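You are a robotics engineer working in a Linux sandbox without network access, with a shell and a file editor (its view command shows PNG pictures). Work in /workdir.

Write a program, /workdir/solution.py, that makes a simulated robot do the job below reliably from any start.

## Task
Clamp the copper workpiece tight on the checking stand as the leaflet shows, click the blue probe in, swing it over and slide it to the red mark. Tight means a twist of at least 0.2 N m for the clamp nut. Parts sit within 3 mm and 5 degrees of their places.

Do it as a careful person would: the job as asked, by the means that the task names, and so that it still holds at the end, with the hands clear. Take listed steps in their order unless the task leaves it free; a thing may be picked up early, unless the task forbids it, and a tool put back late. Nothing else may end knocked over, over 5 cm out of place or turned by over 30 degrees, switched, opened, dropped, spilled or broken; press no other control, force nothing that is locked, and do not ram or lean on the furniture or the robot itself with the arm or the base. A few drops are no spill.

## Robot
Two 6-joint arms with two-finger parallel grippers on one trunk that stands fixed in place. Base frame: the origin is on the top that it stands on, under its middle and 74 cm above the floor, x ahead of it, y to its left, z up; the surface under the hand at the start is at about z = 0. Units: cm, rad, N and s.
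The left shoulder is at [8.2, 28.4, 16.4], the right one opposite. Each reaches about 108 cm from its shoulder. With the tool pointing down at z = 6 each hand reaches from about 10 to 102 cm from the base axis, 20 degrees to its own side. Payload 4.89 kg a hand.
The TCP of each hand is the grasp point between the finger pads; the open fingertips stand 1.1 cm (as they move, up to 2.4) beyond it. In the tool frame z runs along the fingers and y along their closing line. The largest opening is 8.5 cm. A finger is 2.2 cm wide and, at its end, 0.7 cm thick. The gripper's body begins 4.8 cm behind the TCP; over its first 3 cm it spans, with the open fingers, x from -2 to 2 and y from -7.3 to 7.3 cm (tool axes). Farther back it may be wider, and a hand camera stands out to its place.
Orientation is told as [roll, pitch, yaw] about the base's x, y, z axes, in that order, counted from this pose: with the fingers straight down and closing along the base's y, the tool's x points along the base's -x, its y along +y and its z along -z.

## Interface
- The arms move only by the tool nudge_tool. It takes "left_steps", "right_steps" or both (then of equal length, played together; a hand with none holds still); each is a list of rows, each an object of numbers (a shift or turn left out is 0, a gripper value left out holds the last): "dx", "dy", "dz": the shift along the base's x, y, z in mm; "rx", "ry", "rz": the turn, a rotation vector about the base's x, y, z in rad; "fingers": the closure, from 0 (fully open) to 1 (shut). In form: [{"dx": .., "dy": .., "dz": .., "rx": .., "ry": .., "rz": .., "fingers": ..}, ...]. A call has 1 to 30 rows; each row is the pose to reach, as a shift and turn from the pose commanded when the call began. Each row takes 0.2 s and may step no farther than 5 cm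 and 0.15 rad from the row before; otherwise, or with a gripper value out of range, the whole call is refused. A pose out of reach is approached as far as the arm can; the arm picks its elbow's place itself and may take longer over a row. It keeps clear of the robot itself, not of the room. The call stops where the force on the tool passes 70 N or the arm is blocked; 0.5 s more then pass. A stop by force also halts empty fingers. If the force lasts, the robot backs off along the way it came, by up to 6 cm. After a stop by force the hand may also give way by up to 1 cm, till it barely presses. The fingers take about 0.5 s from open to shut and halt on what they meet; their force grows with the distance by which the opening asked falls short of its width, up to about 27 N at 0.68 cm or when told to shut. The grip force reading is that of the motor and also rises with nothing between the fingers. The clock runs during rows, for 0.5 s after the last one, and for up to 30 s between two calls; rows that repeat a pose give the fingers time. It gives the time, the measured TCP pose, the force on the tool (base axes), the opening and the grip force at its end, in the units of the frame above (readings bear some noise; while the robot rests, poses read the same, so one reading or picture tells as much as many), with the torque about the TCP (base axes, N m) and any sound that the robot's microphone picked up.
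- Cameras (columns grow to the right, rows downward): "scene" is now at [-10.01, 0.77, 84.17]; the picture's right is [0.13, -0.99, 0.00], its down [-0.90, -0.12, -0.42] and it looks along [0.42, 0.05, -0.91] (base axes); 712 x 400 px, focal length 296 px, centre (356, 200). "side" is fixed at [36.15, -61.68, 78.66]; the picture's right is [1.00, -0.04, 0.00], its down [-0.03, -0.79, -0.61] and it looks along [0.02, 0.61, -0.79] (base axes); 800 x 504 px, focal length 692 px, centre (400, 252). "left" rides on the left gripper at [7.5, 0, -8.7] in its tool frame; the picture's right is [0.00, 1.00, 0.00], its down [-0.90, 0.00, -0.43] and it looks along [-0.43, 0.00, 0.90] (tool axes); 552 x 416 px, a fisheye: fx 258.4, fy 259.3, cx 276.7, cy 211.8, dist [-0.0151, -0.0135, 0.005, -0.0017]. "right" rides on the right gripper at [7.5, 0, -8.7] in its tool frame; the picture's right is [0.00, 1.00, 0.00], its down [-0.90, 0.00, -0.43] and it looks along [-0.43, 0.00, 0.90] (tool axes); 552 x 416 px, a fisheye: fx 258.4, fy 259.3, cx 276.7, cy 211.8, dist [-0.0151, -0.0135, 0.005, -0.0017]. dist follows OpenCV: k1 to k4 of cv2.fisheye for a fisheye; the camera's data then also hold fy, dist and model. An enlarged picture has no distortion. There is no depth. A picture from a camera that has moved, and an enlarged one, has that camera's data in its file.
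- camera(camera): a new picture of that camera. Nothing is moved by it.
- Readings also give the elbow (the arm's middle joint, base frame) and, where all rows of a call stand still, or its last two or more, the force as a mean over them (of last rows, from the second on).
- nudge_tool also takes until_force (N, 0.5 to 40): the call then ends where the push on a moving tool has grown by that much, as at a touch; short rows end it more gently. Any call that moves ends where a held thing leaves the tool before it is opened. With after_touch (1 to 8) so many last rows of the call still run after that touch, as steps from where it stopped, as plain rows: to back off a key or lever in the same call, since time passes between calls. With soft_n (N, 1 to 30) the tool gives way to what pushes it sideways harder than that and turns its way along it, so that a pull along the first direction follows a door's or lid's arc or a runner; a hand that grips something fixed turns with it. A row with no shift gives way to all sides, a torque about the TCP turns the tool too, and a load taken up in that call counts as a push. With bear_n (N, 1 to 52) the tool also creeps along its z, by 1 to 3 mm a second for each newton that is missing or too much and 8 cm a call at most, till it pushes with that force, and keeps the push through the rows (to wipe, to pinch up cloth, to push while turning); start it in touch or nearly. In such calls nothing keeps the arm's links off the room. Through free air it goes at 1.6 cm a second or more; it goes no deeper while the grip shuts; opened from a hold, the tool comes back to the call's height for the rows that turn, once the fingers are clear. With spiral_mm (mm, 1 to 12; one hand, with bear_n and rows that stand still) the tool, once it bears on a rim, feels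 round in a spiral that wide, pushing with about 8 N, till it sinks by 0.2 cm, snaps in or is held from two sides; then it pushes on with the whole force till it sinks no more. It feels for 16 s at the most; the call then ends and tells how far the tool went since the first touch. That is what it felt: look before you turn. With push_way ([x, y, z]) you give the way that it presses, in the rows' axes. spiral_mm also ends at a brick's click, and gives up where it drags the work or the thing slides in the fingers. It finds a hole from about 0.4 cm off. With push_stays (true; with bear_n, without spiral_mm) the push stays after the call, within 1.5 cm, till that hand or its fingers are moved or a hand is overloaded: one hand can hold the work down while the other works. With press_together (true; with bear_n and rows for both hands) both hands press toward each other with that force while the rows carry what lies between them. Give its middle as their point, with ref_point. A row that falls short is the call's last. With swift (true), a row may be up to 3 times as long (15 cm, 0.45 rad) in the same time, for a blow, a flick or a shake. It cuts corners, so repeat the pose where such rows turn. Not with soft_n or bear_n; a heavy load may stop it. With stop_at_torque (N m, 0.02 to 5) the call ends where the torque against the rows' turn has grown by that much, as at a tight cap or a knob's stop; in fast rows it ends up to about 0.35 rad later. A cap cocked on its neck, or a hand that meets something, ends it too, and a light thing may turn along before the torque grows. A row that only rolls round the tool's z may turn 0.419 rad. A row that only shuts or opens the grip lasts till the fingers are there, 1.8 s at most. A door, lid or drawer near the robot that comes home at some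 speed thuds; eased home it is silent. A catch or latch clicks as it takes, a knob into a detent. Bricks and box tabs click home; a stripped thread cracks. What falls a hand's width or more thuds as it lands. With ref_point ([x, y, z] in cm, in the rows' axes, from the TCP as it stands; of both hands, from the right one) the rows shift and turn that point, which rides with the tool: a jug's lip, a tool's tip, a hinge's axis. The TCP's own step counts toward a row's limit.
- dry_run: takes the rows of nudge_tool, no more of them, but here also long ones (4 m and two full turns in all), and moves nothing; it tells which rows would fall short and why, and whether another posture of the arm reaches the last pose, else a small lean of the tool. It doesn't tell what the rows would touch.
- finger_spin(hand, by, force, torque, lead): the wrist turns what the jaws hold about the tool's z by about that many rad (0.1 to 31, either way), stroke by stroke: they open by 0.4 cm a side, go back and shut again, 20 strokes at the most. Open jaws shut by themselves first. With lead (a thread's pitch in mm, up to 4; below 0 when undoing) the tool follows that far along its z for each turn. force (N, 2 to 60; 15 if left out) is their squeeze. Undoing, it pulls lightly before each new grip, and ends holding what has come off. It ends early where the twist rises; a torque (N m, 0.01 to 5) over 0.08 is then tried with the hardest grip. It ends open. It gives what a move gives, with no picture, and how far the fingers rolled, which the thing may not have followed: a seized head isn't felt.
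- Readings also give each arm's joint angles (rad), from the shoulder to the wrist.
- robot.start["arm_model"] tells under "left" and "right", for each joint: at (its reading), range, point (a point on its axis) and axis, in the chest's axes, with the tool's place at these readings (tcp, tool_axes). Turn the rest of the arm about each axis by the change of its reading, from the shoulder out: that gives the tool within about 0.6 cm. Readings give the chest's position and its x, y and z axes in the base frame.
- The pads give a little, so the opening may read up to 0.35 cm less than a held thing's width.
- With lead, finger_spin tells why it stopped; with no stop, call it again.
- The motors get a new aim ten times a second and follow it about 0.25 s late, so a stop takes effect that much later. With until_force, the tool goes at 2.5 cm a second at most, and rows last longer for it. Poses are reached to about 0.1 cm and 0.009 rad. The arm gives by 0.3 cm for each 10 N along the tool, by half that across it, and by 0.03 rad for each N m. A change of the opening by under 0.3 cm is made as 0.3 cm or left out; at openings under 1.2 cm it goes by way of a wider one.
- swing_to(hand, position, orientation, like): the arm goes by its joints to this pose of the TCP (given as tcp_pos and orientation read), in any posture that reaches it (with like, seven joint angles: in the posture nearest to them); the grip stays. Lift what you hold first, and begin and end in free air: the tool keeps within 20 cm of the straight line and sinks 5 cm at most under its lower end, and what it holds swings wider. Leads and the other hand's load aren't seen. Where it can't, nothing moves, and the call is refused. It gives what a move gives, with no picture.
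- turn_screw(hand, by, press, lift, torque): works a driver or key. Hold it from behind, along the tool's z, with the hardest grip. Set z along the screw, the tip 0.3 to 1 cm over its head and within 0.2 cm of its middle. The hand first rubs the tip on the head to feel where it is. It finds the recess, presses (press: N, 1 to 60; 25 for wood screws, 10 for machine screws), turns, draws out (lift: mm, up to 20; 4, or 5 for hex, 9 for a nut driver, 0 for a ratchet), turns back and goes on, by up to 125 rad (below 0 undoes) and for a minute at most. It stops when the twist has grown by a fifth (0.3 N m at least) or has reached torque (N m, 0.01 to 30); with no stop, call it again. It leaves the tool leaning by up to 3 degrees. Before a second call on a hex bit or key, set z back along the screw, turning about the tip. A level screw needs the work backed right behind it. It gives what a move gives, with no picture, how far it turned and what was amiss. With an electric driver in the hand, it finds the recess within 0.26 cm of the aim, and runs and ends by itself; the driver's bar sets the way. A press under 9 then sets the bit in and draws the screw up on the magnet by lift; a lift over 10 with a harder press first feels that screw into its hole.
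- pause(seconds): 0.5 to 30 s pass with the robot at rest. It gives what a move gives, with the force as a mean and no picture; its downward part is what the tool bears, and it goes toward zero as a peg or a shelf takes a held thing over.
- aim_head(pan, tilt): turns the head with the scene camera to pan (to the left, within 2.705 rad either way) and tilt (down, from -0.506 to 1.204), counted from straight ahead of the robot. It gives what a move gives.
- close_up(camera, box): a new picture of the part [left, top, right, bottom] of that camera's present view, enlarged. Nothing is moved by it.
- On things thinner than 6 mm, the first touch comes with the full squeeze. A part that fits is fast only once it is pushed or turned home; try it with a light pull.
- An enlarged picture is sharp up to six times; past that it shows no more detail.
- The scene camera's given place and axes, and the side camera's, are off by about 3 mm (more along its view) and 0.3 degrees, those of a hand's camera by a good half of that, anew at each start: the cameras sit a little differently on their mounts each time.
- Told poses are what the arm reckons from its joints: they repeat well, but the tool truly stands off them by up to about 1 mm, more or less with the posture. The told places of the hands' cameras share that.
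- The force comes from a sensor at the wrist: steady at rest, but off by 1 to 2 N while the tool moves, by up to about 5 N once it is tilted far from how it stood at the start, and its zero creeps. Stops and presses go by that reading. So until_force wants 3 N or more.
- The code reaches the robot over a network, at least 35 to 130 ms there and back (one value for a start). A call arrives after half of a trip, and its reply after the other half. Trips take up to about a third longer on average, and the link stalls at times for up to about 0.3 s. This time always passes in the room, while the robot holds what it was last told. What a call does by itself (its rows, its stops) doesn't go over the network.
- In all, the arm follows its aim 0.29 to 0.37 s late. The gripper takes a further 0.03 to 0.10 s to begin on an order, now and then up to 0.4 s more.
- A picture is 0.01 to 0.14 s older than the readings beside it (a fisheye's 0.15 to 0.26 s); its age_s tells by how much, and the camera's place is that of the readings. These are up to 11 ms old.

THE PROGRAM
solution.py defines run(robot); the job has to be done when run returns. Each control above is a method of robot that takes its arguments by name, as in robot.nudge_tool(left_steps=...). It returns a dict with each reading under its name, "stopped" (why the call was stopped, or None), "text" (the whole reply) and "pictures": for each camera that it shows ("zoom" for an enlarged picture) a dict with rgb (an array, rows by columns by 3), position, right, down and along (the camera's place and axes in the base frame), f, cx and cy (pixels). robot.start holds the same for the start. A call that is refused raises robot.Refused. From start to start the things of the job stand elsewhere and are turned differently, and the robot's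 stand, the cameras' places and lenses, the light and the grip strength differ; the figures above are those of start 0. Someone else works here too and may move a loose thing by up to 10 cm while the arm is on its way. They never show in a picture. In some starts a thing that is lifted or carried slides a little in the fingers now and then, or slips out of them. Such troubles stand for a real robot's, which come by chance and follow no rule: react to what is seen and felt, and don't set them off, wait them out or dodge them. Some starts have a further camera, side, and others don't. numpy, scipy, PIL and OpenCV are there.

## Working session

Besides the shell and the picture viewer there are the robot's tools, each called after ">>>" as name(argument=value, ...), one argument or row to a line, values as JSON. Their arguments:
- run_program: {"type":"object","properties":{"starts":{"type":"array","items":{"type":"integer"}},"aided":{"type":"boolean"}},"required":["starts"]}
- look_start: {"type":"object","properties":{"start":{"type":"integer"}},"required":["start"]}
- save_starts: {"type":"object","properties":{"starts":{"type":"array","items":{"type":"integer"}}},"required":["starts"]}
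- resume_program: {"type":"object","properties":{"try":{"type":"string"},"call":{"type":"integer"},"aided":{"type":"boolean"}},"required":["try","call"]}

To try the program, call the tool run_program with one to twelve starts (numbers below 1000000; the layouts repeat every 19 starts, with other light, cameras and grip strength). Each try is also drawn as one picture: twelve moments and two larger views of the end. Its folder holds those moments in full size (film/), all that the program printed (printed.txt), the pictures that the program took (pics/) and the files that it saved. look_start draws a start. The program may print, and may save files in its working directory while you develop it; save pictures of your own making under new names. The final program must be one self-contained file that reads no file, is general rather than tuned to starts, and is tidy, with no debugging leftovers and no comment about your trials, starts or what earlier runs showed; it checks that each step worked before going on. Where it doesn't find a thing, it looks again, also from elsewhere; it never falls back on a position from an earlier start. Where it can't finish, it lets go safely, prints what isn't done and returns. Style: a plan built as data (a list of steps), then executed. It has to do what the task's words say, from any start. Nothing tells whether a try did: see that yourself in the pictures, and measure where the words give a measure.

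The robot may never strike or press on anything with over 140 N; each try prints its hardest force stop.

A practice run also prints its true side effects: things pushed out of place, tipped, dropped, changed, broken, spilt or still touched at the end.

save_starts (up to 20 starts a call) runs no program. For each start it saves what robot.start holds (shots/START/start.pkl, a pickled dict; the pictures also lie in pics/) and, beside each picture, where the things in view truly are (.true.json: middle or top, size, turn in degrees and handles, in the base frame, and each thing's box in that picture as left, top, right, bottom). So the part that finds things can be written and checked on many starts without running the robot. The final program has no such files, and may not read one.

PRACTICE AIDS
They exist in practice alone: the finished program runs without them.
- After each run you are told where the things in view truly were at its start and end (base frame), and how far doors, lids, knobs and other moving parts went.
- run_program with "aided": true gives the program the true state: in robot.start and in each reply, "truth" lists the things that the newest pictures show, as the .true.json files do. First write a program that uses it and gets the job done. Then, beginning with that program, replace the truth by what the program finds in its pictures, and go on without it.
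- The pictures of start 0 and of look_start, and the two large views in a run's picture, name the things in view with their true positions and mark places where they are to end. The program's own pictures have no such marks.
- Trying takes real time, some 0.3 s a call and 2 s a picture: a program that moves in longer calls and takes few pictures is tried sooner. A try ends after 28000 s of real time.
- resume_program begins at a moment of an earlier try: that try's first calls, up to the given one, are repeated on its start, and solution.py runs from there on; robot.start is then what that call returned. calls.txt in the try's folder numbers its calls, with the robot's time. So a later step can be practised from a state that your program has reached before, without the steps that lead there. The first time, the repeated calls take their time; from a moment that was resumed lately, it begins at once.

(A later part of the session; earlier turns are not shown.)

```bash
cd /workdir; cat src/10_geometry.py src/25_room.py src/30_things.py
```

```text
"""Clamp the workpiece on the checking stand, and set the probe to the red mark.

The parts are found by their outlines, first with the head's camera and then from
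close by with a hand's. The steps are listed in PLAN, at the end of the file.
"""

import re
from dataclasses import dataclass
from functools import cached_property
from itertools import chain

import cv2
import numpy as np
from scipy.optimize import least_squares
from scipy.spatial.transform import Rotation

UP = np.array([0.0, 0.0, 1.0])
QUARTER = np.pi / 2


# ---------------------------------------------------------------- geometry
# A pose is [x, y, z, yaw, pitch]: cm in the base frame, a turn about the
# vertical, then a lean about the turned y axis (a hand's closing line).

def pose_of(position, yaw=0.0, pitch=0.0):
    return np.array([*position, yaw, pitch], float)


def axes_of(pose):
    """The rotation matrix of a pose, or of each in an array of poses."""
    pose = np.asarray(pose, float)
    cy, sy = np.cos(pose[..., 3]), np.sin(pose[..., 3])
    cp, sp = np.cos(pose[..., 4]), np.sin(pose[..., 4])
    cells = [cy * cp, -sy, cy * sp, sy * cp, cy, sy * sp, -sp, 0 * sp, cp]
    return np.stack(cells, -1).reshape(pose.shape[:-1] + (3, 3))


def point_on(pose, local):
    """Points given in a pose's own axes, in the base frame."""
    return pose[:3] + np.asarray(local, float) @ axes_of(pose).T


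def shifted(pose, shift):
    """The pose, or each in an array of poses, shifted along the base's axes."""
    return np.concatenate([pose[..., :3] + shift, pose[..., 3:]], -1)


def moved(pose, local):
    """The pose shifted along its own axes."""
    return shifted(pose, axes_of(pose) @ local)


def backed(pose, distance):
    return moved(pose, (0, 0, distance))


def at_height(pose, z):
    return pose_of((*pose[:2], z), *pose[3:])


def subdivided(path, step, turn):
    """Poses along a path, at most that far apart, resting once at each corner."""
    poses = []
    for start, end in zip(path, path[1:]):
        change = end - start
        count = max(np.linalg.norm(change[:3]) / step, np.hypot(*change[3:]) / turn)
        poses += list(np.linspace(start, end, int(count) + 2))
    return np.array(poses[1:])


def unit(vectors):
    return vectors / (np.linalg.norm(vectors, axis=-1, keepdims=True) + 1e-9)


def wrapped(angle, period=2 * np.pi):
    return (angle + period / 2) % period - period / 2


def grid(pose, **offsets):
    """All poses made by adding these offsets (x, y, z, yaw, pitch) to one."""
    ranges = [offsets.get(k, [0.0]) for k in ("x", "y", "z", "yaw", "pitch")]
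    return pose + np.stack(np.meshgrid(*ranges, indexing="ij"), -1).reshape(-1, 5)


def with_yaws(places, yaws, pitch=0.0):
    poses = np.zeros((len(places), len(yaws), 5))
    poses[..., :3], poses[..., 3], poses[..., 4] = places[:, None], yaws, pitch
    return poses.reshape(-1, 5)


def around(reach, step):
    count = int(round(reach / step))
    return np.arange(-count, count + 1) * step


# --------------------------------------------------------------- clearance
# Obstacles are solids; a hand is a set of balls, each [x, y, z, radius].

OPEN = 8.52


@dataclass(eq=False)
class Solid:
    """A box in its pose's axes, widened all round by a radius."""
    pose: np.ndarray
    half: tuple
    radius: float = 0.0

    def distance(self, points):
        past = abs((points - self.pose[:3]) @ axes_of(self.pose)) - self.half
        flat = (np.linalg.norm(np.maximum(past[..., :2], 0), axis=-1)
                + np.minimum(past[..., :2].max(-1), 0) - self.radius)
        upright = past[..., 2]
        return (np.hypot(np.maximum(flat, 0), np.maximum(upright, 0))
                + np.minimum(np.maximum(flat, upright), 0))

    def top(self):
        return self.corners()[:, 2].max()

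    def is_under(self, points):
        """Whether each point is over this (level) solid."""
        return self.distance(points * [1, 1, 0] + self.pose[2] * UP) < 0

    def corners(self):
        angle = (np.arange(24) + 0.5) * np.pi / 6
        out = np.stack([np.cos(angle), np.sin(angle), np.arange(24) - 11.5], 1)
        return point_on(self.pose, np.sign(out) * self.half + self.radius * out * [1, 1, 0])


def block(frame, xs, ys, zs, radius=0.0):
    spans = np.array([xs, ys, zs], float)
    return Solid(moved(frame, spans.mean(1)), np.ptp(spans, axis=1) / 2, radius)


def post(frame, centre, radius, low, high):
    return block(frame, centre[:1] * 2, centre[1:] * 2, (low, high), radius)


def gaps(balls, solids):
    """For each set of balls, its least distance from each of the solids."""
    return np.stack([(solid.distance(balls[..., :3]) - balls[..., 3]).min(-1)
                     for solid in solids], -1)


def sight_lines(eyes, point):
    """For each of the eyes, points (as balls) along its way to a point."""
    centres = point + np.arange(1.5, 16, 0.7)[:, None] * unit(eyes - point)[:, None]
    return np.pad(centres, ((0, 0), (0, 0), (0, 1)))


def finger_reach(width):
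    """How far the fingertips stand beyond the TCP at this opening."""
    return np.interp(width, (0, 1.24, 2.56, 4.24, 5.9, OPEN), (2.41, 2.44, 2.38, 2.23, 1.91, 1.1))


def gripper_balls(width):
    """The gripper and its camera in the hand's axes, z toward the wrist."""
    tip, inner = -finger_reach(width), width / 2
    finger = [(x, inner + 0.38, tip + z, 0.42) for x in (-0.72, 0, 0.72) for z in (0.42, 1.2, 2)]
    finger += [(x, inner + 0.85, tip + z, 0.5) for x in (-0.4, 0.4) for z in (1.1, 1.9)]
    finger += [(x, inner + 0.7, tip + 3, 0.7) for x in (-0.5, 0.5)]
    finger += [(x, inner + 0.7, tip + 4.7, 0.9) for x in (-1.1, 1.1)]
    finger += [(0, inner + 1.7, tip + 4.8, 1.4), (0, inner / 2 + 3, 5.2, 1.7),
               (0, 5.1, 7.5, 1.8), (0, 1.6, 5.4, 2.0), (0, 2, 8, 2.6)]
    body = [(0, 0, 11, 4.3), (0, 0, 15, 4.2), (0, 0, 19, 4.5), (-4.5, 0, 13, 2), (-7.6, 0, 9.8, 2.8)]
    body += [(*point, 1.1) for point in ring(3.4, 8.8, count=12)[:, 0]]
    return np.vstack([finger, np.multiply(finger, [1, -1, 1, 1]), body])


# -------------------------------------------------------------- the things
# Shapes in cm, each in its own axes. Loose parts have their middle at zero.

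SIDE, BEVEL, DOWN, FOOT = (1, 0), (1, 1), (0, -1), (1, -1.5)
LAPS = around(2 * np.pi, 2 * np.pi)
ANY_YAW = around(4.0, 0.2)
LEANS = (0, -0.2, 0.2, -0.35, 0.35, -0.55, 0.55, 0.8, 1.0, 1.15)
SLANTS = (1.0, 0.8, -0.55, -0.4)


def lies(pitch):
    return abs(np.sin(pitch)) > 0.5


@dataclass(eq=False)
class Part:
    name: str
    outline: Outline
    colour: str
    half: tuple     # half its length, width and height
    rests: tuple    # (height of its middle, pitch) in which it can rest
    tips: float     # the fingertips' level on it, from its middle
    match: float    # the least score of its outline that is believed
    grain: float = 0.08
    two_ended: bool = False
    perch: float = 0.0  # the height of its middle on its wooden block, if it has one
    play: tuple = (0.8, 0.05)   # how far off the fingers' middle and how askew it may be held
    detail: Outline = None      # what shows of it in the fingers, if that is more
    profile: Outline = None     # what shows of it when it lies, if that is more

    def outline_at(self, pitch):
        return self.profile if self.profile and lies(pitch) else self.outline

    def has_heading(self, pose):
        return not self.outline.turned or lies(pose[4])

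    def is_sure(self, score):
        return score > self.match + 0.15

    def spans(self, pose, grips):
        """The part's width between the fingers at each grip: across it, or from end to end."""
        by_ends = self.has_heading(pose) & (abs(np.sin(grips[..., 3] - pose[3])) > 0.7)
        return 2 * np.where(by_ends, self.half[2], self.half[1])

    def grips(self, pose, floor):
        """The poses of a hand that grip the part, if that rests so on this floor.

        A part that is not upright is taken at a slant, so that the hand can tip it
        a quarter turn and set it down again; or else straight from above.
        Close to something, a short one may be taken by its ends, a long one off its middle.
        """
        turns = [0, np.pi] if self.has_heading(pose) else [0]
        if pose[4]:
            one_way = self.has_heading(pose) and not self.two_ended
            aside = max(self.tips + 0.25, 1.7 - self.half[2]) if lies(pose[4]) else 0.4
            ways = [(turn, lean, aside * np.sign(lean)) for turn in turns for lean in (0, *SLANTS)
                    if not (one_way and lean * np.cos(turn) < 0)]
            level = max(pose[2] - 1.2, floor + 0.1)
            if lies(pose[4]) and max(self.half) < 3:
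                ways += [(turn + QUARTER + askew, 0, aside) for turn in turns
                         for askew in around(0.4, 0.2) for aside in around(0.9, 0.3)]
            elif lies(pose[4]) and self.outline.turned:
                ways += [(turn, 0, share * aside * np.cos(turn)) for turn in turns for share in (0.4, 0.8)]
                level += 0.3
        else:
            ways = [(turn, 0, aside) for turn in turns for aside in (0, -0.7, 0.7)]
            ways += [(turn, lean, 0) for turn in turns for lean in LEANS[1:] if self.half[2] < 3]
            level = max(pose[2] + self.tips, floor + 0.1)
        yaws = pose[3] + LAPS if self.has_heading(pose) else ANY_YAW
        grips = np.array([(pose[0] + aside * np.cos(yaw + turn), pose[1] + aside * np.sin(yaw + turn),
                           level + 1.1 * (np.cos(lean) + abs(np.sin(lean))), yaw + turn, lean)
                          for turn, lean, aside in ways for yaw in yaws])
        if pose[4]:
            grips[grips[:, 4] == 0, 2] += max(pose[2] - floor - 3, 0)
        reaches = finger_reach(self.spans(pose, grips)) - 1.1
        return shifted(grips, reaches[:, None] * axes_of(grips)[..., 2])

    def solids(self, pose):
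        length, width, height = self.half
        if self.outline.turned:
            return [post(pose, (0, 0), width, -height, height)]
        return [block(pose, (-length, length), (-width, width), (-height, 0.4)),
                post(pose, BOSS, 1.4, 0, height)]


BOSS = (2.2, 0)
PIN = Part("pin", Outline(
    ring(0.38, 1.5, facing=BEVEL), ring(0.5, 1.33, facing=BEVEL), flanks(0.5, -1.3, 1.3),
    shading(0.5, -1.3, 1.3), ring(0.5, -1.35, facing=SIDE, count=24), ring(0.38, -1.5, facing=FOOT),
    turned=True),
    "steel", (0.5, 0.5, 1.5), ((1.5, 0), (0.5, QUARTER)), tips=0.35, match=0.42, two_ended=True)
PAST_PIN = [Outline(flanks(0.5, *span, 6), shading(0.5, *span, 4), turned=True)
            for span in ((2.5, 4.5), (-4.5, -2.5))]
BOSS_RINGS = Outline(ring(1.39, 0.8, BOSS), ring(0.52, 0.8, BOSS))
WORKPIECE_FACE = Outline(rectangle(-5.68, 5.68, -2.19, 2.19, 0.4), ring(0.64, 0.4, (4.8, 0)),
                         ring(0.64, 0.4, (-4.8, 0)), ring(0.57, 0.4, (-1.6, 0)))
WORKPIECE = Part(
    "workpiece",
    Outline(WORKPIECE_FACE.samples, BOSS_RINGS.samples, WORKPIECE_FACE.mirrored(-0.2).samples, glance=0.2),
    "copper", (5.7, 2.2, 0.8), ((0.8, 0), (5.7, QUARTER), (0.75, 3.2)), tips=-0.5, match=0.42, grain=0.16)
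WASHER = Part("washer", Outline(
    ring(1.28, 0.15, count=32), ring(0.46, 0.15), ring(1.3, -0.15, facing=SIDE), turned=True),
    "steel", (1.3, 1.3, 0.2), ((0.2, 0),), tips=-0.22, match=0.6, perch=2.1,
    detail=Outline(ring(1.255, 0.2, count=32), ring(0.5, 0.2), ring(1.3, -0.15, facing=SIDE), turned=True))
NUT = Part("nut", Outline(
    ring(1.27, 0.75, count=24), ring(1.27, 0.75, facing=SIDE), ring(0.46, 0.75), flanks(1.28, -0.3, 0.7, 3),
    ring(1.27, -0.28, facing=SIDE, count=24), ring(1.27, -0.28, facing=DOWN),
    ring(0.8, -0.75, facing=FOOT, count=24), ring(0.46, -0.75, facing=DOWN), turned=True),
    "black", (1.3, 1.3, 0.75), ((0.75, 0), (1.3, QUARTER), (0.75, np.pi)),
    tips=-0.45, match=0.45, play=(0.15, 0.05))
PROBE = Part("probe", Outline(
    ring(0.62, 5.8), ring(1.15, 5.15, facing=BEVEL, count=24), flanks(1.15, -0.7, 4.65),
    ring(1.15, -0.8, facing=SIDE, count=24), turned=True),
    "blue", (1.15, 1.15, 6.0), ((1.15, QUARTER),), tips=2.9, match=0.55, perch=6.6, play=(6.0, QUARTER),
    detail=Outline(
        ring(0.43, 6.05), ring(0.62, 5.53, facing=SIDE), ring(0.99, 5.53), flanks(1.15, -0.4, 4.65),
        *(ring(1.15, z, facing=SIDE, count=24) for z in (5.24, -0.55)),
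        *(ring(1.15, z, facing=(1, -0.3)) for z in (0.68, 1.18, 1.68)),
        flanks(0.6, -4.4, -2.6, 4), ring(0.6, -4.5, facing=SIDE, count=32), turned=True),
    profile=Outline(
        ring(0.43, 6.05, count=8), flanks(1.15, -0.4, 5.1, 14), flanks(0.6, -4.4, -1.6, 9),
        flanks(0.34, -5.9, -5.1, 3), *(ring(1.17, z, facing=SIDE) for z in (5.24, 1.68, 1.18, 0.68, -0.55)),
        turned=True))

# The stand's zero is on the table, under the middle of its blue plate.
PLATE_TOP = 2.0
HOLES = ((-8.25, -5.3), (-8.25, 4.3))
STUD = (-8.25, 1.1)
THREAD_LEAD = 1.25  # mm
PIVOT = (1.77, -4.92)
BOLTS = ((-3.48, -7.51), (-3.48, 7.23), (3.58, 7.23))
STAND = Outline(
    rectangle(-11.7, -4.77, -8.5, 8.46, PLATE_TOP, 0.8, 10),
    rectangle(-4.77, 4.75, -8.5, 8.46, PLATE_TOP, 0.8, 10)[10:],
    *(ring(0.54, 1.92, hole) for hole in HOLES),
    *(ring(0.57, 2.22, bolt, count=12) for bolt in BOLTS),
    ring(1.1, 9.7, PIVOT), ring(0.34, 4.3, STUD, count=12))


def stand_solids(pose):
    return [block(pose, (-11.2, 4.25), (-8, 8), (0, PLATE_TOP), 0.5),
            post(pose, PIVOT, 2.0, 0, 9.7), post(pose, STUD, 0.45, 0, 4.3),
            *(post(pose, bolt, 0.6, 0, 2.25) for bolt in BOLTS)]


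# The swing arm's zero is under the pivot; swung home it has the stand's yaw.
# The slide's zero is the arm's, shifted outward by its travel.
KNOB = (-13.5, 0)
KNOB_TOP = 11.2
SOCKET = (-7.2, 2.2)
SOCKET_TOP = 8.8
SCALE_TOP = 8.0
SWING_ARM = Outline(
    ring(1.1, 9.7), ring(0.7, KNOB_TOP, KNOB), line((-5.2, -2.44, SCALE_TOP), (-14, -2.44, SCALE_TOP)),
    *(line((-2, y, 8.45), (-12.5, y, 8.45), count=12) for y in (-0.79, 0.79)))
SLIDE = Outline(ring(0.63, SOCKET_TOP, SOCKET), ring(1.19, SOCKET_TOP, SOCKET, count=24),
                rectangle(-8.45, -5.95, -1.1, 1.1, SOCKET_TOP, 0.2, 4)[:12])


def swing_solids(arm, slide):
    return [block(arm, (-14.3, 0), (-2.5, 0.8), (7, 8.45)), post(arm, KNOB, 0.7, 8, KNOB_TOP),
            block(slide, (-8.45, -5.95), (-1.2, 1.2), (6.8, SOCKET_TOP)),
            post(slide, SOCKET, 1.2, 6.8, SOCKET_TOP)]


# The leaflet's zero is the middle of its foot; it leans back from there.
LEAFLET_LEAN = 0.495
LEAFLET = Outline(
    line((0, -21, 0), (0, 21, 0), count=40),
    *(line((0, y, 0), (8.6, y, 15.9), count=16) for y in (-21, 21)))


def leaflet_solid(pose):
    return block(pose_of(pose[:3], pose[3], LEAFLET_LEAN), (-0.2, 12), (-21, 21), (-1, 30.5), 0.4)
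```

```bash
cd /workdir; cat src/60_worker.py
```

```text
# ------------------------------------------- getting about, looking, handling

LOOKOUT = (48, 26, 44)      # the left hand's place while the head looks at the table
ASIDE = (45, 50, 38)        # its place while the right hand works
HUB = (28, 0, 0)            # over this point either hand can turn freely
STANDOFF = 7.0
OPENINGS = ((1.4, 0.3), (0.8, 0.15), (0.45, 0.0))   # opening beyond a part's width, room wanted outside


class Worker:
    """The two hands at the bench, and their skills."""

    def __init__(self, robot):
        self.robot = robot
        self.sounds = []
        self.hands = [Hand(robot, name, self.sounds) for name in ("left", "right")]
        self.bench = Bench()
        self.head_mount = np.zeros(6)
        self.surveyed = False   # whether the bench's loose parts are up to date

    # -- getting about

    def routes(self, hand, goal):
        """Paths to the goal, as low as they can be: straight, then by the hub."""
        solids = self.bench.solids()

        def room(*path):
            return gaps(hand.balls(subdivided(path, 1.5, 0.1), hand.width, True), solids).min()

        def leg(start, end, lowest):
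            for z in np.arange(lowest, max(lowest + 1, 45), 1.5):
                ends = [at_height(start, z), at_height(end, z)]
                if room(*ends) > 1.4:
                    return ends
            return ends

        start = hand.pose
        hub_in, hub_out = (pose_of(HUB, *pose[3:]) for pose in (start, goal))
        yield [*leg(start, goal, max(start[2], goal[2])), goal]
        for lowest in (goal[2], 28):
            yield [*leg(start, hub_in, start[2]), *leg(hub_in, hub_out, max(lowest, goal[2])),
                   *leg(hub_out, goal, goal[2]), goal]

    def travel(self, hand, goal, *then):
        """Go to the goal, if it and the poses after it can be reached; tells whether."""
        for path in self.routes(hand, goal):
            if hand.can_follow([*path, *then]):
                start, hand.way_out = hand.pose, UP
                arrived = hand.follow(path)
                if hand.stopped:
                    raise Trouble(f"the {hand.name} hand was stopped on its way: {hand.stopped}")
                hand.way_back = [*path[::-1], start] if arrived else []
                return arrived
        return False

    def park(self, hand, place):
        goal = pose_of(np.multiply(place, (1, hand.side, 1)))
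        if np.linalg.norm(hand.pose - goal) < 1 or self.travel(hand, goal):
            return
        if not (hand.way_back and hand.follow(hand.way_back) and self.travel(hand, goal)):
            raise Trouble(f"the {hand.name} arm cannot get out of the way")

    def hands_for(self, point):
        """The nearer hand, then the other one, each with the bench to itself."""
        for hand, idle in (self.hands, self.hands[::-1])[::1 if point[1] > -3 else -1]:
            self.park(idle, ASIDE)
            yield hand

    def approach(self, hand, targets, starts, costs, width, solids, margin=0.2):
        """Go to the start of the best way in to a target that is clear and in reach.

        Returns that target's index, or None.
        """
        stages = [shifted(targets, share * (starts - targets)[:, :3] + 0.25 * UP)
                  for share in (0, 0.15, 0.3, 0.5, 0.75, 1)]
        room = np.min([gaps(hand.balls(stage, width), solids) for stage in stages], 0)
        twist = abs(targets[:, 3] - hand.heading(targets))
        costs = (costs + (np.maximum(1.5 - room, 0) ** 2).sum(1) + 0.1 * twist ** 2
                 + 0.2 * np.minimum(abs(targets[:, 3] - hand.pose[3]), 0.5))
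        costs[(room.min(1) < margin) | (twist > 2.9)] = np.inf
        wrists = backed(targets, 24)[:, :3]
        for _ in range(40):
            index = costs.argmin()
            start, target = starts[index], targets[index]
            if np.isinf(costs[index]):
                break
            near = np.linalg.norm(hand.pose - start) < 1.0 and hand.can_follow([start, target])
            if near:
                hand.settle(start)
            if near or hand.may_reach(target) and self.travel(hand, start, target):
                if not near: log("approach", hand.name, target, "room", room[index].min(), "cost", costs[index], "try", _)  #DEV
                hand.way_out = unit(start[:3] - target[:3] + 0.01 * UP)
                return index
            alike = np.linalg.norm(wrists - wrists[index], axis=1) < 3
            costs += np.where(abs(targets[:, 3] - target[3]) < 0.3, np.inf, 3.0) ** alike - 1
        log("no approach", hand.name, targets[0], "tries", _, "room", room.min(1).max())  #DEV
        return None

    def withdraw(self, hand, distance=STANDOFF):
        """Draw the hand back the way it came."""
        start = hand.pose
        hand.follow([shifted(start, distance * hand.way_out)], 2.0)
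        if np.linalg.norm(hand.pose[:3] - start[:3]) < distance / 2:
            raise Trouble(f"the {hand.name} hand was stopped drawing back: {hand.stopped}")

    # -- looking

    def head_views(self, *areas):
        """With the arms out of sight, an enlarged picture of each area from the head."""
        for hand in sorted(self.hands, key=lambda hand: hand.pose[2]):
            self.park(hand, LOOKOUT)
        return head_views(self.robot, self.head_mount, areas)

    def survey(self):
        xs, ys = np.linspace(*AREA[:, 0], 4), np.linspace(*AREA[:, 1], 3)
        tiles = [np.array([[xs[i] - 2, ys[j] - 2], [xs[i + 1] + 3, ys[j + 1] + 2]])
                 for i in range(3) for j in range(2)]
        overview, *views = self.head_views(OVERVIEW, *tiles)
        self.bench.find_loose(overview, views)
        self.surveyed = True
        log("survey", *(f"{p.name} {[(round(float(s), 2), q.round(1).tolist()) for s, q in f]}" for p, f in self.bench.loose.items()))  #DEV

    def look_round(self, part, spot):
        """Look for a part with a hand's camera, from above a spot on the table."""
        poses = np.vstack([with_yaws((spot + 22 * UP)[None], around(2.4, 0.4), lean) for lean in (0, 0.3)])
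        poses = shifted(poses, -0.7 * (axes_of(poses) @ Hand.CAMERA) * [1, 1, 0])
        bench = self.bench
        for hand in self.hands_for(spot):
            hand.open_to(OPEN)
            if self.approach(hand, poses, poses, 3 * poses[:, 4], OPEN, bench.solids()) is not None:
                view = hand.look(spot, 14)
                found = bench.search_all(part, view, area_round(spot, 13))
                bench.rank(part, [pair for pair in found if pair[0] > part.match - 0.07] + bench.loose[part])
                log("look round", spot, [(round(float(s), 2), q.round(1).tolist()) for s, q in bench.loose[part]])  #DEV
                note("round", view, part=part.name, hand=hand.pose, spot=spot)  #DEV
                return

    def locate(self, part):
        """The best (score, pose) of a loose part, looked for all over the table if need be."""
        bench = self.bench
        if not self.surveyed:
            self.survey()
        start, bench.lost_at = bench.lost_at, None
        if start is None:
            start = bench.stand[:3]
        else:
            self.look_round(part, start)
        spots = start + grid(ORIGIN, x=around(64, 16), y=around(80, 16))[:, :3]
        spots = spots[((spots[:, :2] > AREA[0] - (0, 8)) & (spots[:, :2] < AREA[1])).all(1)]
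        for solid in (*TRUNK, leaflet_solid(bench.leaflet)):
            spots = spots[solid.distance(spots + 2 * UP) > -1.5]
        for spot in spots[np.argsort(np.linalg.norm(spots - start, axis=1))]:
            if not bench.loose[part]:
                self.look_round(part, spot)
        if not bench.loose[part]:
            self.surveyed, bench.doubted = False, []
            raise OutOfReach(f"the {part.name} is nowhere to be seen")
        return bench.loose[part][0]

    def lose_track(self, pose):
        """Note that a part is somewhere near this pose, and others may have moved."""
        self.bench.lost_at, self.surveyed = pose[:3] * [1, 1, 0], False

    def examine(self, hand, part, pose):
        """A part's exact pose from close by, or None if it is not about there."""
        view = hand.look(pose[:3], max(part.half) + 3)
        found = self.bench.search_all(part, view, area_round(pose, 3))
        score, seen = best_of((score + 0.12 * max(1 - np.linalg.norm((seen - pose)[:3]), 0) - 0.06
                               - 0.12 * count_near(self.bench.missed, part, seen, 0.5), seen)
                              for score, seen in found)
        if seen is not None:
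            spread = [0.2, 0.2, 0, 0.05 * part.has_heading(seen), 0]
            seen = polished(view, part.outline_at(seen[4]), seen, spread, 0.06)[1]
        log("examine", part.name, score, seen, None if seen is None else seen - pose, truth(part))  #DEV
        note("examine", view, part=part.name, hand=hand.pose, pose=seen)  #DEV
        if score > part.match:
            return seen
        return None if seen is None or part is PIN else find_propped(view, part, seen)

    # -- handling

    def reach_over(self, part, pose):
        """Bring a hand in line with its grip on a part; returns the hand and that grip, or None."""
        grips = part.grips(pose, self.bench.floor_under(part, pose))
        starts, leans = backed(grips, STANDOFF), abs(grips[:, 4])
        solids = self.bench.solids(but=pose)
        eyes = starts[:, :3] + axes_of(starts) @ Hand.CAMERA
        off_centre = np.linalg.norm(grips[:, :2] - pose[:2], axis=1) > 0.01
        costs = 24 * np.maximum(0.5 - leans, 0) if pose[4] else 8 * off_centre + 6 * leans
        costs += 2.0 * (gaps(sight_lines(eyes, pose[:3]), solids).min(1) < 0.5)
        costs += 3.0 * abs(np.sin(2 * (grips[:, 3] - pose[3]))) * part.has_heading(pose)
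        blocked = [other for other in self.bench.blocked if np.linalg.norm(other[:2] - pose[:2]) < 3]
        for other in blocked:
            costs += 6.0 * ((np.linalg.norm(grips[:, :3] - other[:3], axis=1) < 1.5)
                            & (abs(wrapped(grips[:, 3] - other[3], np.pi)) < 0.5))
        spans = part.spans(pose, grips)
        for span in dict.fromkeys(spans):
            fitting = np.where(spans == span, costs, np.inf)
            for hand in self.hands_for(pose):
                for spare, margin in OPENINGS[min(len(blocked) // 2, 2):]:
                    if abs(hand.width - span - spare) > 0.15:
                        hand.open_to(span + spare)
                    index = self.approach(hand, grips, starts, fitting, span + spare, solids, margin)
                    if index is not None:
                        return hand, grips[index]
        return None

    def drag_clear(self, pose):
        """Take the workpiece by an end or by its boss, and draw it into the open; tells whether."""
        def by_ends(place):
            tips = [(x, 0, finger_reach(4.4) - 0.6) for x in (-4.4, 4.4)]
            return with_yaws(point_on(place, tips), wrapped(place[3] - pose[3]) + pose[3] + around(7, np.pi))

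        def by_boss(place):
            return with_yaws(point_on(place, [(*BOSS, finger_reach(2.8) + 0.48)]), ANY_YAW)

        def room(shift):
            body = Hold(WORKPIECE, shifted(pose, shift), 0).balls()[:, None]
            return np.minimum(gaps(body, solids[1:]).min(1), 3).sum()

        solids = self.bench.solids(but=pose)
        way = max(ring(3.5, 0)[:, 0], key=lambda way: sum(room(share * way) for share in (0.3, 0.6, 1)))
        for grips_at, width in ((by_ends, 5.8), (by_boss, 3.8)):
            grips = grips_at(pose)
            for hand in self.hands_for(pose):
                hand.open_to(width)
                index = self.approach(hand, grips, backed(grips, STANDOFF), 0, width, solids)
                seen = None if index is None else self.examine(hand, WORKPIECE, pose)
                if seen is not None and np.linalg.norm(grips_at(seen)[index] - grips[index]) < 1.0:
                    hand.settle(backed(grips_at(seen)[index], STANDOFF))
                    if hand.feel(grips_at(seen)[index]) < 0.3:
                        hand.shut()
                        hand.feel(shifted(hand.pose, way), 15)
                    log("dragged", way, hand.pose - grips[index], hand.width, hand.force)  #DEV
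                    self.let_go(hand)
                    self.lose_track(pose)
                    return True
        return False

    def line_up(self, part):
        """Get a hand over a part, as seen from close by; returns the hand, its grip and the part's pose."""
        for _ in range(10):
            score, pose = self.locate(part)
            hand, grip = self.reach_over(part, pose) or (None, None)
            if not hand and part is WORKPIECE and not pose[4] and self.drag_clear(pose):
                continue
            seen = hand and self.examine(hand, part, pose)
            if seen is None:
                self.bench.doubt(part, pose)
                if hand and part.is_sure(score):
                    self.lose_track(pose)
                continue
            self.bench.replace(part, pose, seen)
            grips = part.grips(seen, self.bench.floor_under(part, seen))
            weights, expected = np.array([1, 1, 1, 3, 3]), shifted(grip, seen[:3] - pose[:3])
            alike = grips[np.linalg.norm((grips - expected) * weights, axis=1).argmin()]
            if seen[4] == pose[4] and np.linalg.norm((alike - grip) * weights) < 0.4:
                return hand, alike, seen
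        raise OutOfReach(f"no hand gets at the {part.name}")

    def pick_up(self, part):
        """Find a part, grip it and lift it; returns the hand."""
        hand, grip, pose = self.line_up(part)
        hand.settle(backed(grip, STANDOFF))
        reached = hand.feel(grip) < 0.3
        if reached:
            hand.shut()
        else:
            self.bench.blocked.append(grip)
        log("gripped", hand.pose, hand.pose - grip, hand.width, hand.force, _G)  #DEV
        if not (reached and hand.spans(part.spans(pose, grip))):
            self.bench.missed += [(part, pose)] * int(hand.width < 0.4)
            self.let_go(hand)
            self.lose_track(pose)
            raise Trouble(f"the fingers did not get round the {part.name}")
        hand.hold = Hold.between(hand.pose, part, pose)
        self.bench.replace(part, pose, None)
        lifted = shifted(hand.pose, UP)
        hand.follow([lifted, backed(lifted, 5 if part is PROBE else 2.5)], 1.0)
        self.measure_hold(hand)
        hand.check_grip()
        return hand

    def measure_hold(self, hand):
        """See how the part sits in the fingers now."""
        hold = hand.hold
        view = hand.look(carried(hand.pose, hold.local)[:3], max(hold.part.half) + 1.5)
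        note("hold", view, part=hold.part.name, hand=hand.pose, local=hold.local, width=hand.width)  #DEV
        if hand.spans(2 * hold.part.half[1]):
            hold.local = hold.seen_in(view, hand.pose)

    def carry_over(self, hand, seat, height, solids):
        """Carry the held part to this height over its seat, allowing for how it has slid.

        Returns the hand's pose for the part in the seat, or None.
        """
        for _ in range(3):
            targets = hand.hold.hand_poses(seat)
            index = self.approach(hand, targets, shifted(targets, height * UP), 0, hand.width + 1.2, solids)
            if index is None:
                break
            self.measure_hold(hand)
            home = hand.hold.hand_pose(seat, targets[index, 3])
            if np.linalg.norm((home - targets[index]) * [1, 1, 1, 5, 5]) < 0.5:
                return home
        return None

    def let_go(self, hand):
        """Open the fingers a little and draw the hand back."""
        hand.open_to(min(hand.width + 1.2, OPEN))
        hand.hold = None
        self.withdraw(hand)

    def lower(self, hand, home, entry, push):
        """Lower the held part till it bears, feeling for the way in if it catches.

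        Tells whether it got home.
        """
        seat, width = carried(home, hand.hold.local), hand.width

        def excess():
            return carried(hand.pose, hand.hold.local)[2] - seat[2]

        hand.settle(shifted(home, (entry + 0.8) * UP))
        hand.wait()
        free_force = hand.force
        hand.feel(shifted(home, -0.5 * UP), 4.0, 0.15)
        log("touch", hand.pose - home, hand.force - free_force, bool(hand.stopped))  #DEV
        if not hand.spans(width):
            self.lose_track(seat)
            self.let_go(hand)
            raise Trouble("the part has slipped out of the fingers")
        hand.bear_down(push, home[2] + 0.2)
        if entry and excess() > 0.5:
            self.measure_hold(hand)
        for _ in range(2):
            if entry and excess() > 0.5:
                hand.press(push, spiral_mm=4)
                log("spiral", hand.pose - home, hand.force - free_force, hand.stopped)  #DEV
                hand.bear_down(push, home[2] + 0.2)
        log("press", hand.pose - home, hand.force - free_force, bool(hand.stopped))  #DEV
        hand.ease(free_force)
        return abs(excess()) < 0.5

    def resting_places(self, hand):
        """Where the held part may be left, as (pose, entry): upright if it can be, at worst as it is."""
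        part, bench = hand.hold.part, self.bench
        if part is PROBE:
            yield from ((at_height(holder.pose, part.perch), 4.0) for holder in bench.holder)
        spots = level_grid(np.array([[18, -20], [44, 22]]), 1.0, 2.0).reshape(-1, 3)
        room = np.min([solid.distance(spots + z * UP) for solid in bench.solids()[1:] for z in (0, 7)], 0)
        costs = (0.03 * np.linalg.norm(spots - hand.pose[:3], axis=1)
                 + 0.1 * np.maximum(abs(spots[:, 1]) - 10, 0) - np.minimum(room, part.half[0] + 8)
                 + 3.0 * count_near(bench.left_at, part, spots, 9))
        yaw = bench.stand[3] + np.copysign(QUARTER, np.sin(hand.pose[3] + hand.hold.local[3]))
        lowest = min(hand.hold.balls()[:, 2].min(), -finger_reach(hand.width))
        for z, pitch in (*part.rests, (hand.hold.local[2] - lowest, hand.hold.local[4])):
            for _, spot in best_apart(spots, -costs, 4, 8):
                place = pose_of((*spot[:2], z), yaw, pitch)
                yield place, 0
                if part.has_heading(place):
                    yield place + [0, 0, 0, np.pi, 0], 0

    def set_down(self, hand):
        """Leave the held part where it is safe and can be picked up again."""
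        part = hand.hold.part
        for place, entry in self.resting_places(hand):
            home = self.carry_over(hand, shifted(place, 0.3 * UP), entry + 2.5, self.bench.solids(but=place))
            if home is not None and (self.lower(hand, shifted(home, -0.3 * UP), entry, 3) or not entry):
                pose = carried(hand.pose, hand.hold.local)
                log("set down", pose, hand.force)  #DEV
                self.bench.left_at.append((part, pose))
                self.bench.replace(part, None, pose_of((*pose[:2], place[2]), pose[3], place[4]))
                if not entry and (place[2], place[4]) not in part.rests:
                    self.lose_track(pose)
                self.let_go(hand)
                return
        raise Trouble(f"there is no free spot for the {part.name}")
```

```bash
cd /workdir; cat src/70_job.py src/90_plan.py src/95_dev.py
```

```text
# ----------------------------------------------------------------- the job

FIRM_TWIST = 0.38       # N m
SWING_SLACK = 0.015     # rad
SWUNG_ASIDE = 0.35      # rad


@dataclass
class Seat:
    """Where a part goes on the stand, and how it goes in."""
    part: Part
    spot: tuple     # its middle once it is in
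    entry: float    # how far it goes in after it first meets its counterpart
    push: float     # N
    yaw: float = 0.0

    def on(self, frame):
        """The part's pose in the seat, if the spot is given in this frame."""
        return moved(frame, self.spot) + [0, 0, 0, self.yaw, 0]


class Job(Worker):
    """The steps of the job."""

    twist = 0.0     # the most that the nut has been felt to take
    upset = False   # whether a step has gone wrong and left the hands anyhow

    def get_bearings(self):
        """Find the stand and the leaflet, and gauge each camera on the stand."""
        for hand in self.hands:
            hand.follow([at_height(hand.pose, max(hand.pose[2], 42))])
        for hand in self.hands:
            hand.follow([pose_of(np.multiply(LOOKOUT, (1, hand.side, 1)))])
        overview, = head_views(self.robot, np.zeros(6), [OVERVIEW])
        views = chain([overview], (hand.look(np.mean(AREA, 0) @ np.eye(2, 3), 40) for hand in self.hands))
        view = next((view for view in views if self.bench.find_fixtures(view)), None)
        if view is None:
            raise Trouble("the checking stand and the leaflet are not to be seen")
        self.bench.swing = self.bench.find_swing_arm(view)[1][3] - self.bench.stand[3]
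        for hand in self.hands_for(self.bench.stand):
            self.gauge_hand(hand)

        def sighting(mount):
            overview.correct(mount)
            return [(overview, STAND, self.bench.stand)]

        self.head_mount = fit(sighting, np.zeros(6), [0.3, 0.3, 0.5] + [0.005] * 3, (0.35, 0.2, 0.15))
        overview.correct(self.head_mount)
        self.bench.swing = self.bench.find_swing_arm(view)[1][3] - self.bench.stand[3]
        log("bearings", self.bench.stand, self.bench.leaflet, np.degrees(self.bench.swing))  #DEV

    def gauge_hand(self, hand):
        """Views of the stand from several sides tell its pose and the camera's mount."""
        stand, views = self.bench.stand, []
        for yaw, z in ((0, 26), (1.5, 17.5), (0, 17.5), (-1.5, 17.5)):
            if self.travel(hand, pose_of(point_on(stand, (-5.5, 0, z)), yaw * hand.side)):
                views.append(hand.look(point_on(stand, (-3.5, 0, PLATE_TOP)), 11))

        def sightings(values):
            for view in views:
                view.correct(values[5:])
            return [(view, STAND, values[:5]) for view in views]

        if len(views) < 3:
            raise Trouble(f"the {hand.name} hand cannot look at the stand")
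        values = fit(sightings, [*stand, *hand.mount], [0.5, 0.5, 0, 0.02, 0, 0.2, 0.2, 0.25] + [0.004] * 3,
                     (0.3, 0.2, 0.12, 0.07, 0.04))
        scores = [view.score(outline, pose, 0.04)[0] for view, outline, pose in sightings(values)]
        log("gauge", hand.name, values[:5], values[5:8], 1000 * values[8:], np.array(scores))  #DEV
        if min(scores) < 0.5:
            raise Trouble(f"the {hand.name} camera does not show the stand clearly")
        self.bench.stand = hand.stand = values[:5]
        hand.mount = values[5:]

    def bring(self, part, seat_of, height):
        """Fetch a part and hold it at this height over its seat, with a straight grip.

        Returns the hand and its pose for the part in the seat.
        """
        for _ in range(6):
            hand = self.pick_up(part)
            if hand.hold.is_straight():
                home = self.carry_over(hand, seat_of(hand), height, self.bench.solids())
                hand.check_grip()
                if home is not None and hand.hold.is_straight():
                    return hand, home
            self.set_down(hand)
        raise Trouble(f"the {part.name} cannot be held straight over its place")

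    def insert(self, hand, home, entry, push):
        if not self.lower(hand, home, entry, push):
            raise Trouble(f"the {hand.hold.part.name} does not go in")
        hand.check_grip()

    def sees_in_seat(self, hand, part, seat, proud=0.0):
        """Whether the part is in its seat, or up to that much higher; seen from several sides if need be."""
        outline = part.outline.above(PLATE_TOP - seat[2])
        spread = [0.05, 0.05, 0.3, 0.02 * part.has_heading(seat), 0]
        for pose in hand.pose + np.outer((0, 0.9, -0.9), (0, 0, 0, 1, 0)):
            if np.allclose(pose, hand.pose) or self.travel(hand, pose):
                view = hand.look(seat[:3], max(part.half) + 2)
                score, seen = best_of(polished(view, outline, shifted(seat, z * UP), spread, 0.1)
                                      for z in np.arange(0, proud + 0.1, 0.3))
                log("seated", part.name, score, seen - seat)  #DEV
                note("seated", view, part=part.name, hand=hand.pose, pose=seat)  #DEV
                miss = seen[:3] - seat[:3] - np.clip(seen[2] - seat[2], 0, proud) * UP
                if score > part.match and np.linalg.norm(miss) < 0.24 + 0.02 * part.half[2]:
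                    return True
        return False

    def check_seat(self, hand, part, seat):
        if not self.sees_in_seat(hand, part, seat):
            self.lose_track(seat)
            raise Trouble(f"the {part.name} is not in its place")
        self.bench.note_fitted(part, seat)

    def has_fallen_in(self, part, seat, proud=0.0):
        """Whether a part that was lost near its seat turns out to be in it."""
        bench = self.bench
        if bench.lost_at is None or np.linalg.norm(bench.lost_at[:2] - seat[:2]) > 5:
            return False
        over = pose_of(seat[:3] + (part.half[2] + 9) * UP)
        hand = next((hand for hand in self.hands_for(seat) if self.travel(hand, over)), None)
        if hand:
            hand.open_to(6)
            if self.sees_in_seat(hand, part, seat, proud):
                bench.note_fitted(part, seat)
                bench.lost_at = None
                return True
        return False

    def fit_part(self, seat):
        if self.has_fallen_in(seat.part, seat.on(self.bench.stand)):
            return
        hand, home = self.bring(seat.part, lambda hand: seat.on(hand.stand), seat.entry + 2)
        self.insert(hand, home, seat.entry, seat.push)
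        self.let_go(hand)
        self.check_seat(hand, seat.part, seat.on(hand.stand))

    def screw_on(self, seat):
        """Press the nut on the stud's end, and run it down till it turns no more."""
        if self.has_fallen_in(NUT, seat.on(self.bench.stand), seat.entry):
            return
        hand, start = self.bring(NUT, lambda hand: shifted(seat.on(hand.stand), seat.entry * UP), 2)
        self.insert(hand, start, 0, seat.push)
        hand.press(seat.push)
        hand.hold = None
        for _ in range(5):
            self.twist = hand.spin(12, 15, FIRM_TWIST)
            log("spin", self.twist, hand.pose - start, hand.force)  #DEV
            if self.twist or hand.width < NUT.half[1]:
                break
            hand.settle(at_height(hand.pose, max(hand.pose[2], start[2] - seat.entry + 0.1)))
        self.withdraw(hand)
        self.check_seat(hand, NUT, seat.on(hand.stand))

    def tighten(self, needed):
        """Turn the nut on till it resists, then give it hard strokes, and try it with that twist."""
        nut = self.bench.place_of(NUT)
        hand = min(self.hands, key=lambda hand: np.linalg.norm(hand.pose[:3] - nut[:3]))
        grips = with_yaws((nut[:3] + (finger_reach(2.6) - 0.58) * UP)[None], around(1.6, 0.2))
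        hand.open_to(3.8)
        index = self.approach(hand, grips, backed(grips, 3), 0, 3.8, self.bench.solids(but=nut))
        if index is None or hand.feel(grips[index]) > 0.3:
            raise Trouble("the fingers do not get round the nut")

        def strokes(depth, angle, torque):
            hand.settle(pose_of(grips[index, :3] - depth * UP, hand.pose[3]))
            return hand.spin(angle, 60, torque)

        for _ in range(5):
            self.twist = self.twist or strokes(0, 12, FIRM_TWIST)
        for _ in range(3):
            if strokes(0.22, 2.5, FIRM_TWIST) >= FIRM_TWIST:
                break
        self.twist = max(self.twist, strokes(0, 1, needed))
        log("tighten", self.twist, hand.pose, hand.force)  #DEV
        self.withdraw(hand)
        if self.twist < needed:
            raise Trouble(f"the nut has not been felt to take a twist of {needed} N m")
        if not self.sees_in_seat(hand, NUT, nut):
            raise Trouble("the nut is not down on the washer")

    def watch_swing_arm(self, hand):
        """Read the arm's angle with a hand's camera; returns the view and the arm's frame."""
        bench = self.bench
        view = hand.look(point_on(bench.arm_frame(), (-7, 0, SCALE_TOP)), 9)
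        score, frame = bench.find_swing_arm(view)
        log("swing arm", score, frame - bench.arm_frame(0), np.degrees(frame[3] - bench.stand[3]))  #DEV
        note("swing", view, hand=hand.pose, frame=frame)  #DEV
        if score < 0.45:
            raise Trouble("the swing arm is not to be seen clearly")
        bench.set_swing(frame[3] - bench.stand[3], bench.travel)
        return view, frame

    def bring_probe(self, seat):
        """Fetch the probe; if it may have fallen under the swing arm, turn that aside."""
        bench = self.bench
        try:
            return self.bring(PROBE, lambda _: seat.on(bench.slide_frame()), seat.entry + 3)
        except OutOfReach:
            if bench.swing > 2 * SWUNG_ASIDE:
                self.lose_track(seat.on(bench.slide_frame()))
                bench.doubted = []
                self.swing_toward(SWUNG_ASIDE)
            raise

    def click_in(self, seat):
        bench = self.bench
        if self.has_fallen_in(PROBE, seat.on(bench.slide_frame()), seat.entry):
            return
        hand, home = self.bring_probe(seat)
        view, frame = self.watch_swing_arm(hand)
        score, slide = find_slide(view, frame)
        log("slide", score, slide - frame)  #DEV
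        if score < 0.3:
            raise Trouble("the probe's socket is not to be seen clearly")
        bench.set_swing(bench.swing, np.linalg.norm(slide[:2] - frame[:2]))
        self.insert(hand, hand.hold.hand_pose(seat.on(slide), home[3]), seat.entry, 8)
        free_force = hand.force
        hand.press(seat.push)
        log("click", hand.pose - home, hand.force)  #DEV
        hand.ease(free_force)
        if not self.clicked():
            self.measure_hold(hand)
            miss = carried(hand.pose, hand.hold.local) - seat.on(slide)
            if np.linalg.norm(miss * [1, 1, 1, 0, 8]) > 0.7:
                raise Trouble("the probe has missed its socket")
        bench.follow_socket(carried(hand.pose, hand.hold.local))
        self.let_go(hand)
        self.check_seat(hand, PROBE, seat.on(bench.slide_frame()))

    def press_home(self, push):
        """If the probe's catch has not been heard to take, press on the probe's end."""
        top = shifted(self.bench.place_of(PROBE), (PROBE.half[2] + finger_reach(0)) * UP)
        tops = with_yaws(top[None, :3], around(1.6, 0.4))
        if self.clicked():
            return
        for hand in self.hands_for(top):
            hand.shut()
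            solids = self.bench.solids(but=self.bench.place_of(PROBE))
            index = self.approach(hand, tops, backed(tops, STANDOFF), 0, 0, solids)
            if index is not None:
                hand.feel(backed(tops[index], -0.5))
                hand.bear_down(push, top[2] - 0.5)
                log("press home", hand.pose - tops[index], hand.force)  #DEV
                self.withdraw(hand, 3)
                break
        if not self.clicked():
            raise Trouble("the probe has not clicked in")

    def clicked(self):
        """Whether the last thing heard from the probe's catch was that it took."""
        return [sound for sound in self.sounds if sound in ("snap", "pop")][-1:] == ["snap"]

    def swing_toward(self, goal):
        """Push the arm round by its knob, to that angle or till it meets its stop."""
        bench = self.bench

        def at_knob(swing):
            return moved(bench.arm_frame(swing), (*KNOB, KNOB_TOP + 0.8))

        for hand in self.hands_for(at_knob(bench.swing)):
            hand.open_to(2.4)
            over = backed(at_knob(bench.swing), 6)
            if self.travel(hand, over, *(at_knob(swing) for swing in np.linspace(bench.swing, goal, 4))):
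                break
        else:
            raise Trouble("no hand can swing the arm")
        self.watch_swing_arm(hand)
        hand.settle(backed(at_knob(bench.swing), 3))
        hand.wait()
        free_force = hand.force
        if hand.feel(at_knob(bench.swing)) > 0.3:
            raise Trouble("the fingers do not get round the knob")
        arc = [*np.arange(bench.swing, goal + 0.15, -0.035), *np.arange(goal + 0.15, goal, -0.01)]
        hand.play(np.array([at_knob(swing) for swing in arc]), until_force=7)
        log("swung", hand.pose - at_knob(0), hand.force - free_force, bool(hand.stopped))  #DEV
        hand.ease(free_force)
        bench.set_swing(max(hand.pose[3] - bench.stand[3], 0), bench.travel)
        self.let_go(hand)
        self.watch_swing_arm(hand)

    def swing_home(self):
        self.swing_toward(-0.1)
        if abs(self.bench.swing) > SWING_SLACK:
            raise Trouble("the arm has not swung all the way")

    def way_to_mark(self, hand):
        """How far outward the slide has to go for its pointer to meet the red mark."""
        view, frame = self.watch_swing_arm(hand)
        mark, pointer = (place_on_scale(view, frame, colour) for colour in ("red", "yellow"))
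        log("mark", mark, pointer)  #DEV
        if mark is None or pointer is None:
            raise Trouble("the pointer and the red mark are not to be seen")
        self.bench.set_swing(self.bench.swing, pointer + SOCKET[0])
        return mark - pointer

    def slide_to_mark(self):
        """Push the probe along with the open fingers either side of it."""
        bench, play = self.bench, 0.5

        def at_probe(way=0.0):
            return moved(bench.slide_frame(), (SOCKET[0] - way, SOCKET[1], 12.6)) + [0, 0, 0, QUARTER, 0]

        for hand in self.hands_for(shifted(at_probe(), (0, -20, 0))):
            hand.open_to(2 * (PROBE.half[1] + play))
            if self.travel(hand, backed(at_probe(), STANDOFF), at_probe()):
                break
        else:
            raise Trouble("no hand can reach the probe")
        way, lags = self.way_to_mark(hand), {1: play + 0.06, -1: play + 0.06}
        for _ in range(5):
            if abs(way) < 0.1:
                break
            direction, goal = np.sign(way), at_probe(way)
            hand.settle(backed(at_probe(), 6))
            if hand.feel(at_probe()) > 0.3:
                raise Trouble("the fingers do not get round the probe")
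            hand.feel(at_probe(way + direction * lags[direction]), 10, 0.15)
            log("slid", hand.pose - goal, hand.force)  #DEV
            hand.follow([goal, backed(goal, STANDOFF)], 1.0)
            way = self.way_to_mark(hand)
            lags[direction] += np.clip(0.5 * direction * way, -0.1, 0.1)
        if abs(way) > 0.18:
            raise Trouble("the pointer does not stay at the red mark")

    def clear_hands(self):
        for hand in sorted(self.hands, key=lambda hand: hand.pose[2]):
            self.park(hand, LOOKOUT)

    def recover(self):
        """After a step has gone wrong: empty the hands safely and draw them back."""
        for hand in self.hands:
            hand.wait()
            if hand.hold and hand.width < 0.4:
                hand.hold = None
                self.lose_track(hand.pose)
            if hand.hold:
                self.set_down(hand)
            elif hand.pose[2] < 20:
                hand.follow([shifted(hand.pose, STANDOFF * hand.way_out)], 2.0)
        self.upset = False


# ---------------------------------------------------------------- the plan

PLAN = [
    ("find the checking stand", Job.get_bearings),
    ("put in the first pin", Job.fit_part, Seat(PIN, (*HOLES[0], 2.1), entry=1.4, push=12)),
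    ("put in the second pin", Job.fit_part, Seat(PIN, (*HOLES[1], 2.1), entry=1.4, push=12)),
    ("lay the workpiece on the pins", Job.fit_part,
     Seat(WORKPIECE, (*np.mean(HOLES, 0), 2.8), entry=2.3, push=12, yaw=-QUARTER)),
    ("put the washer on the stud", Job.fit_part, Seat(WASHER, (*STUD, 3.4), entry=1.1, push=5)),
    ("screw the nut on", Job.screw_on, Seat(NUT, (*STUD, 4.35), entry=0.68, push=5)),
    ("tighten the nut", Job.tighten, 0.2),
    ("put the probe in its socket", Job.click_in, Seat(PROBE, (*SOCKET, 9.8), entry=5.0, push=23)),
    ("see that the probe has clicked in", Job.press_home, 28),
    ("swing the probe over", Job.swing_home),
    ("slide the probe to the red mark", Job.slide_to_mark),
    ("see that the probe is still in", Job.press_home, 28),
    ("clear the hands", Job.clear_hands),
]
ATTEMPTS = 8


def attempt(job, title, action, *arguments):
    """Carry out one step, trying again after a mishap; tells whether it is done."""
    for _ in range(ATTEMPTS):
        try:
            if job.upset:
                job.recover()
            action(job, *arguments)
            print(f"Done: {title}.")
            return True
        except (Trouble, job.robot.Refused, ValueError, cv2.error) as trouble:
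            print(f"Setback while trying to {title}: {trouble}.")
            job.upset = True
    return False


def run(robot):
    job = Job(robot)
    dev_start(job)  #DEV
    for number, step in enumerate(PLAN):
        if not attempt(job, *step):
            attempt(job, *PLAN[-1])
            print("Not done:", "; ".join(title for title, *_ in PLAN[number:-1] or [step]) + ".")
            return
    print("The job is done.")
#DEVFILE
np.set_printoptions(suppress=True, linewidth=200, precision=2)
_J = []
_T = []
_G = []
def dev_start(job):
    import time
    _J[:] = [job, time.time(), 0]
    open("log.txt", "w").close()
    r = job.robot
    class Counting:
        def __getattr__(self, k):
            v = getattr(r, k)
            if not callable(v) or k == "Refused": return v
            def call(**kw):
                _J[2] += 1
                out = v(**kw)
                if "clock" in out: _J[3:] = [out["clock"]]
                if out.get("truth"): _T[:] = out["truth"]
                _G[:] = [out.get("left_grasp_force"), out.get("right_grasp_force")]
                if out.get("stopped") and "as much as was asked" not in str(out["stopped"]) and k != "finger_spin": log("STOP", k, out["stopped"])
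                if "heard" in out["text"]: log("HEARD", k, [l for l in out["text"].split("\n") if "heard" in l])
                return out
            return call
    job.robot = Counting()
    for h in job.hands: h.robot = job.robot
def log(*a):
    if _J:
        with open("log.txt", "a") as f:
            _print("[%d %.0f]" % (_J[2], (_J[3:] or [0])[0]), *(round(float(v), 2) if isinstance(v, (float, np.floating)) else v for v in a), file=f)
import builtins
_print = builtins.print
def print(*a, **k):
    if not _J: return _print(*a, **k)
    log(*a)
    if not _J or not a[0].startswith("Done"): _print(*(str(v)[:150] if _J else v for v in a))
def truth(part):
    return [(t["centre"], t["yaw"], t["tilt"]) for t in _T if part.name in t["name"] and "leaflet" not in t["name"] and "slide" not in t["name"]]
_N = []
def note(kind, view, **data):
    import pickle
    if not _J: return
    pic = dict(view.picture); pic["rgb"] = cv2.imencode(".png", np.asarray(pic["rgb"], np.uint8))[1]
    _N.append(dict(kind=kind, call=_J[2], picture=pic, mount=view.mount, stand=_J[0].bench.stand, truth=list(_T), **data))
    pickle.dump(_N, open("notes.pkl", "wb"))
```

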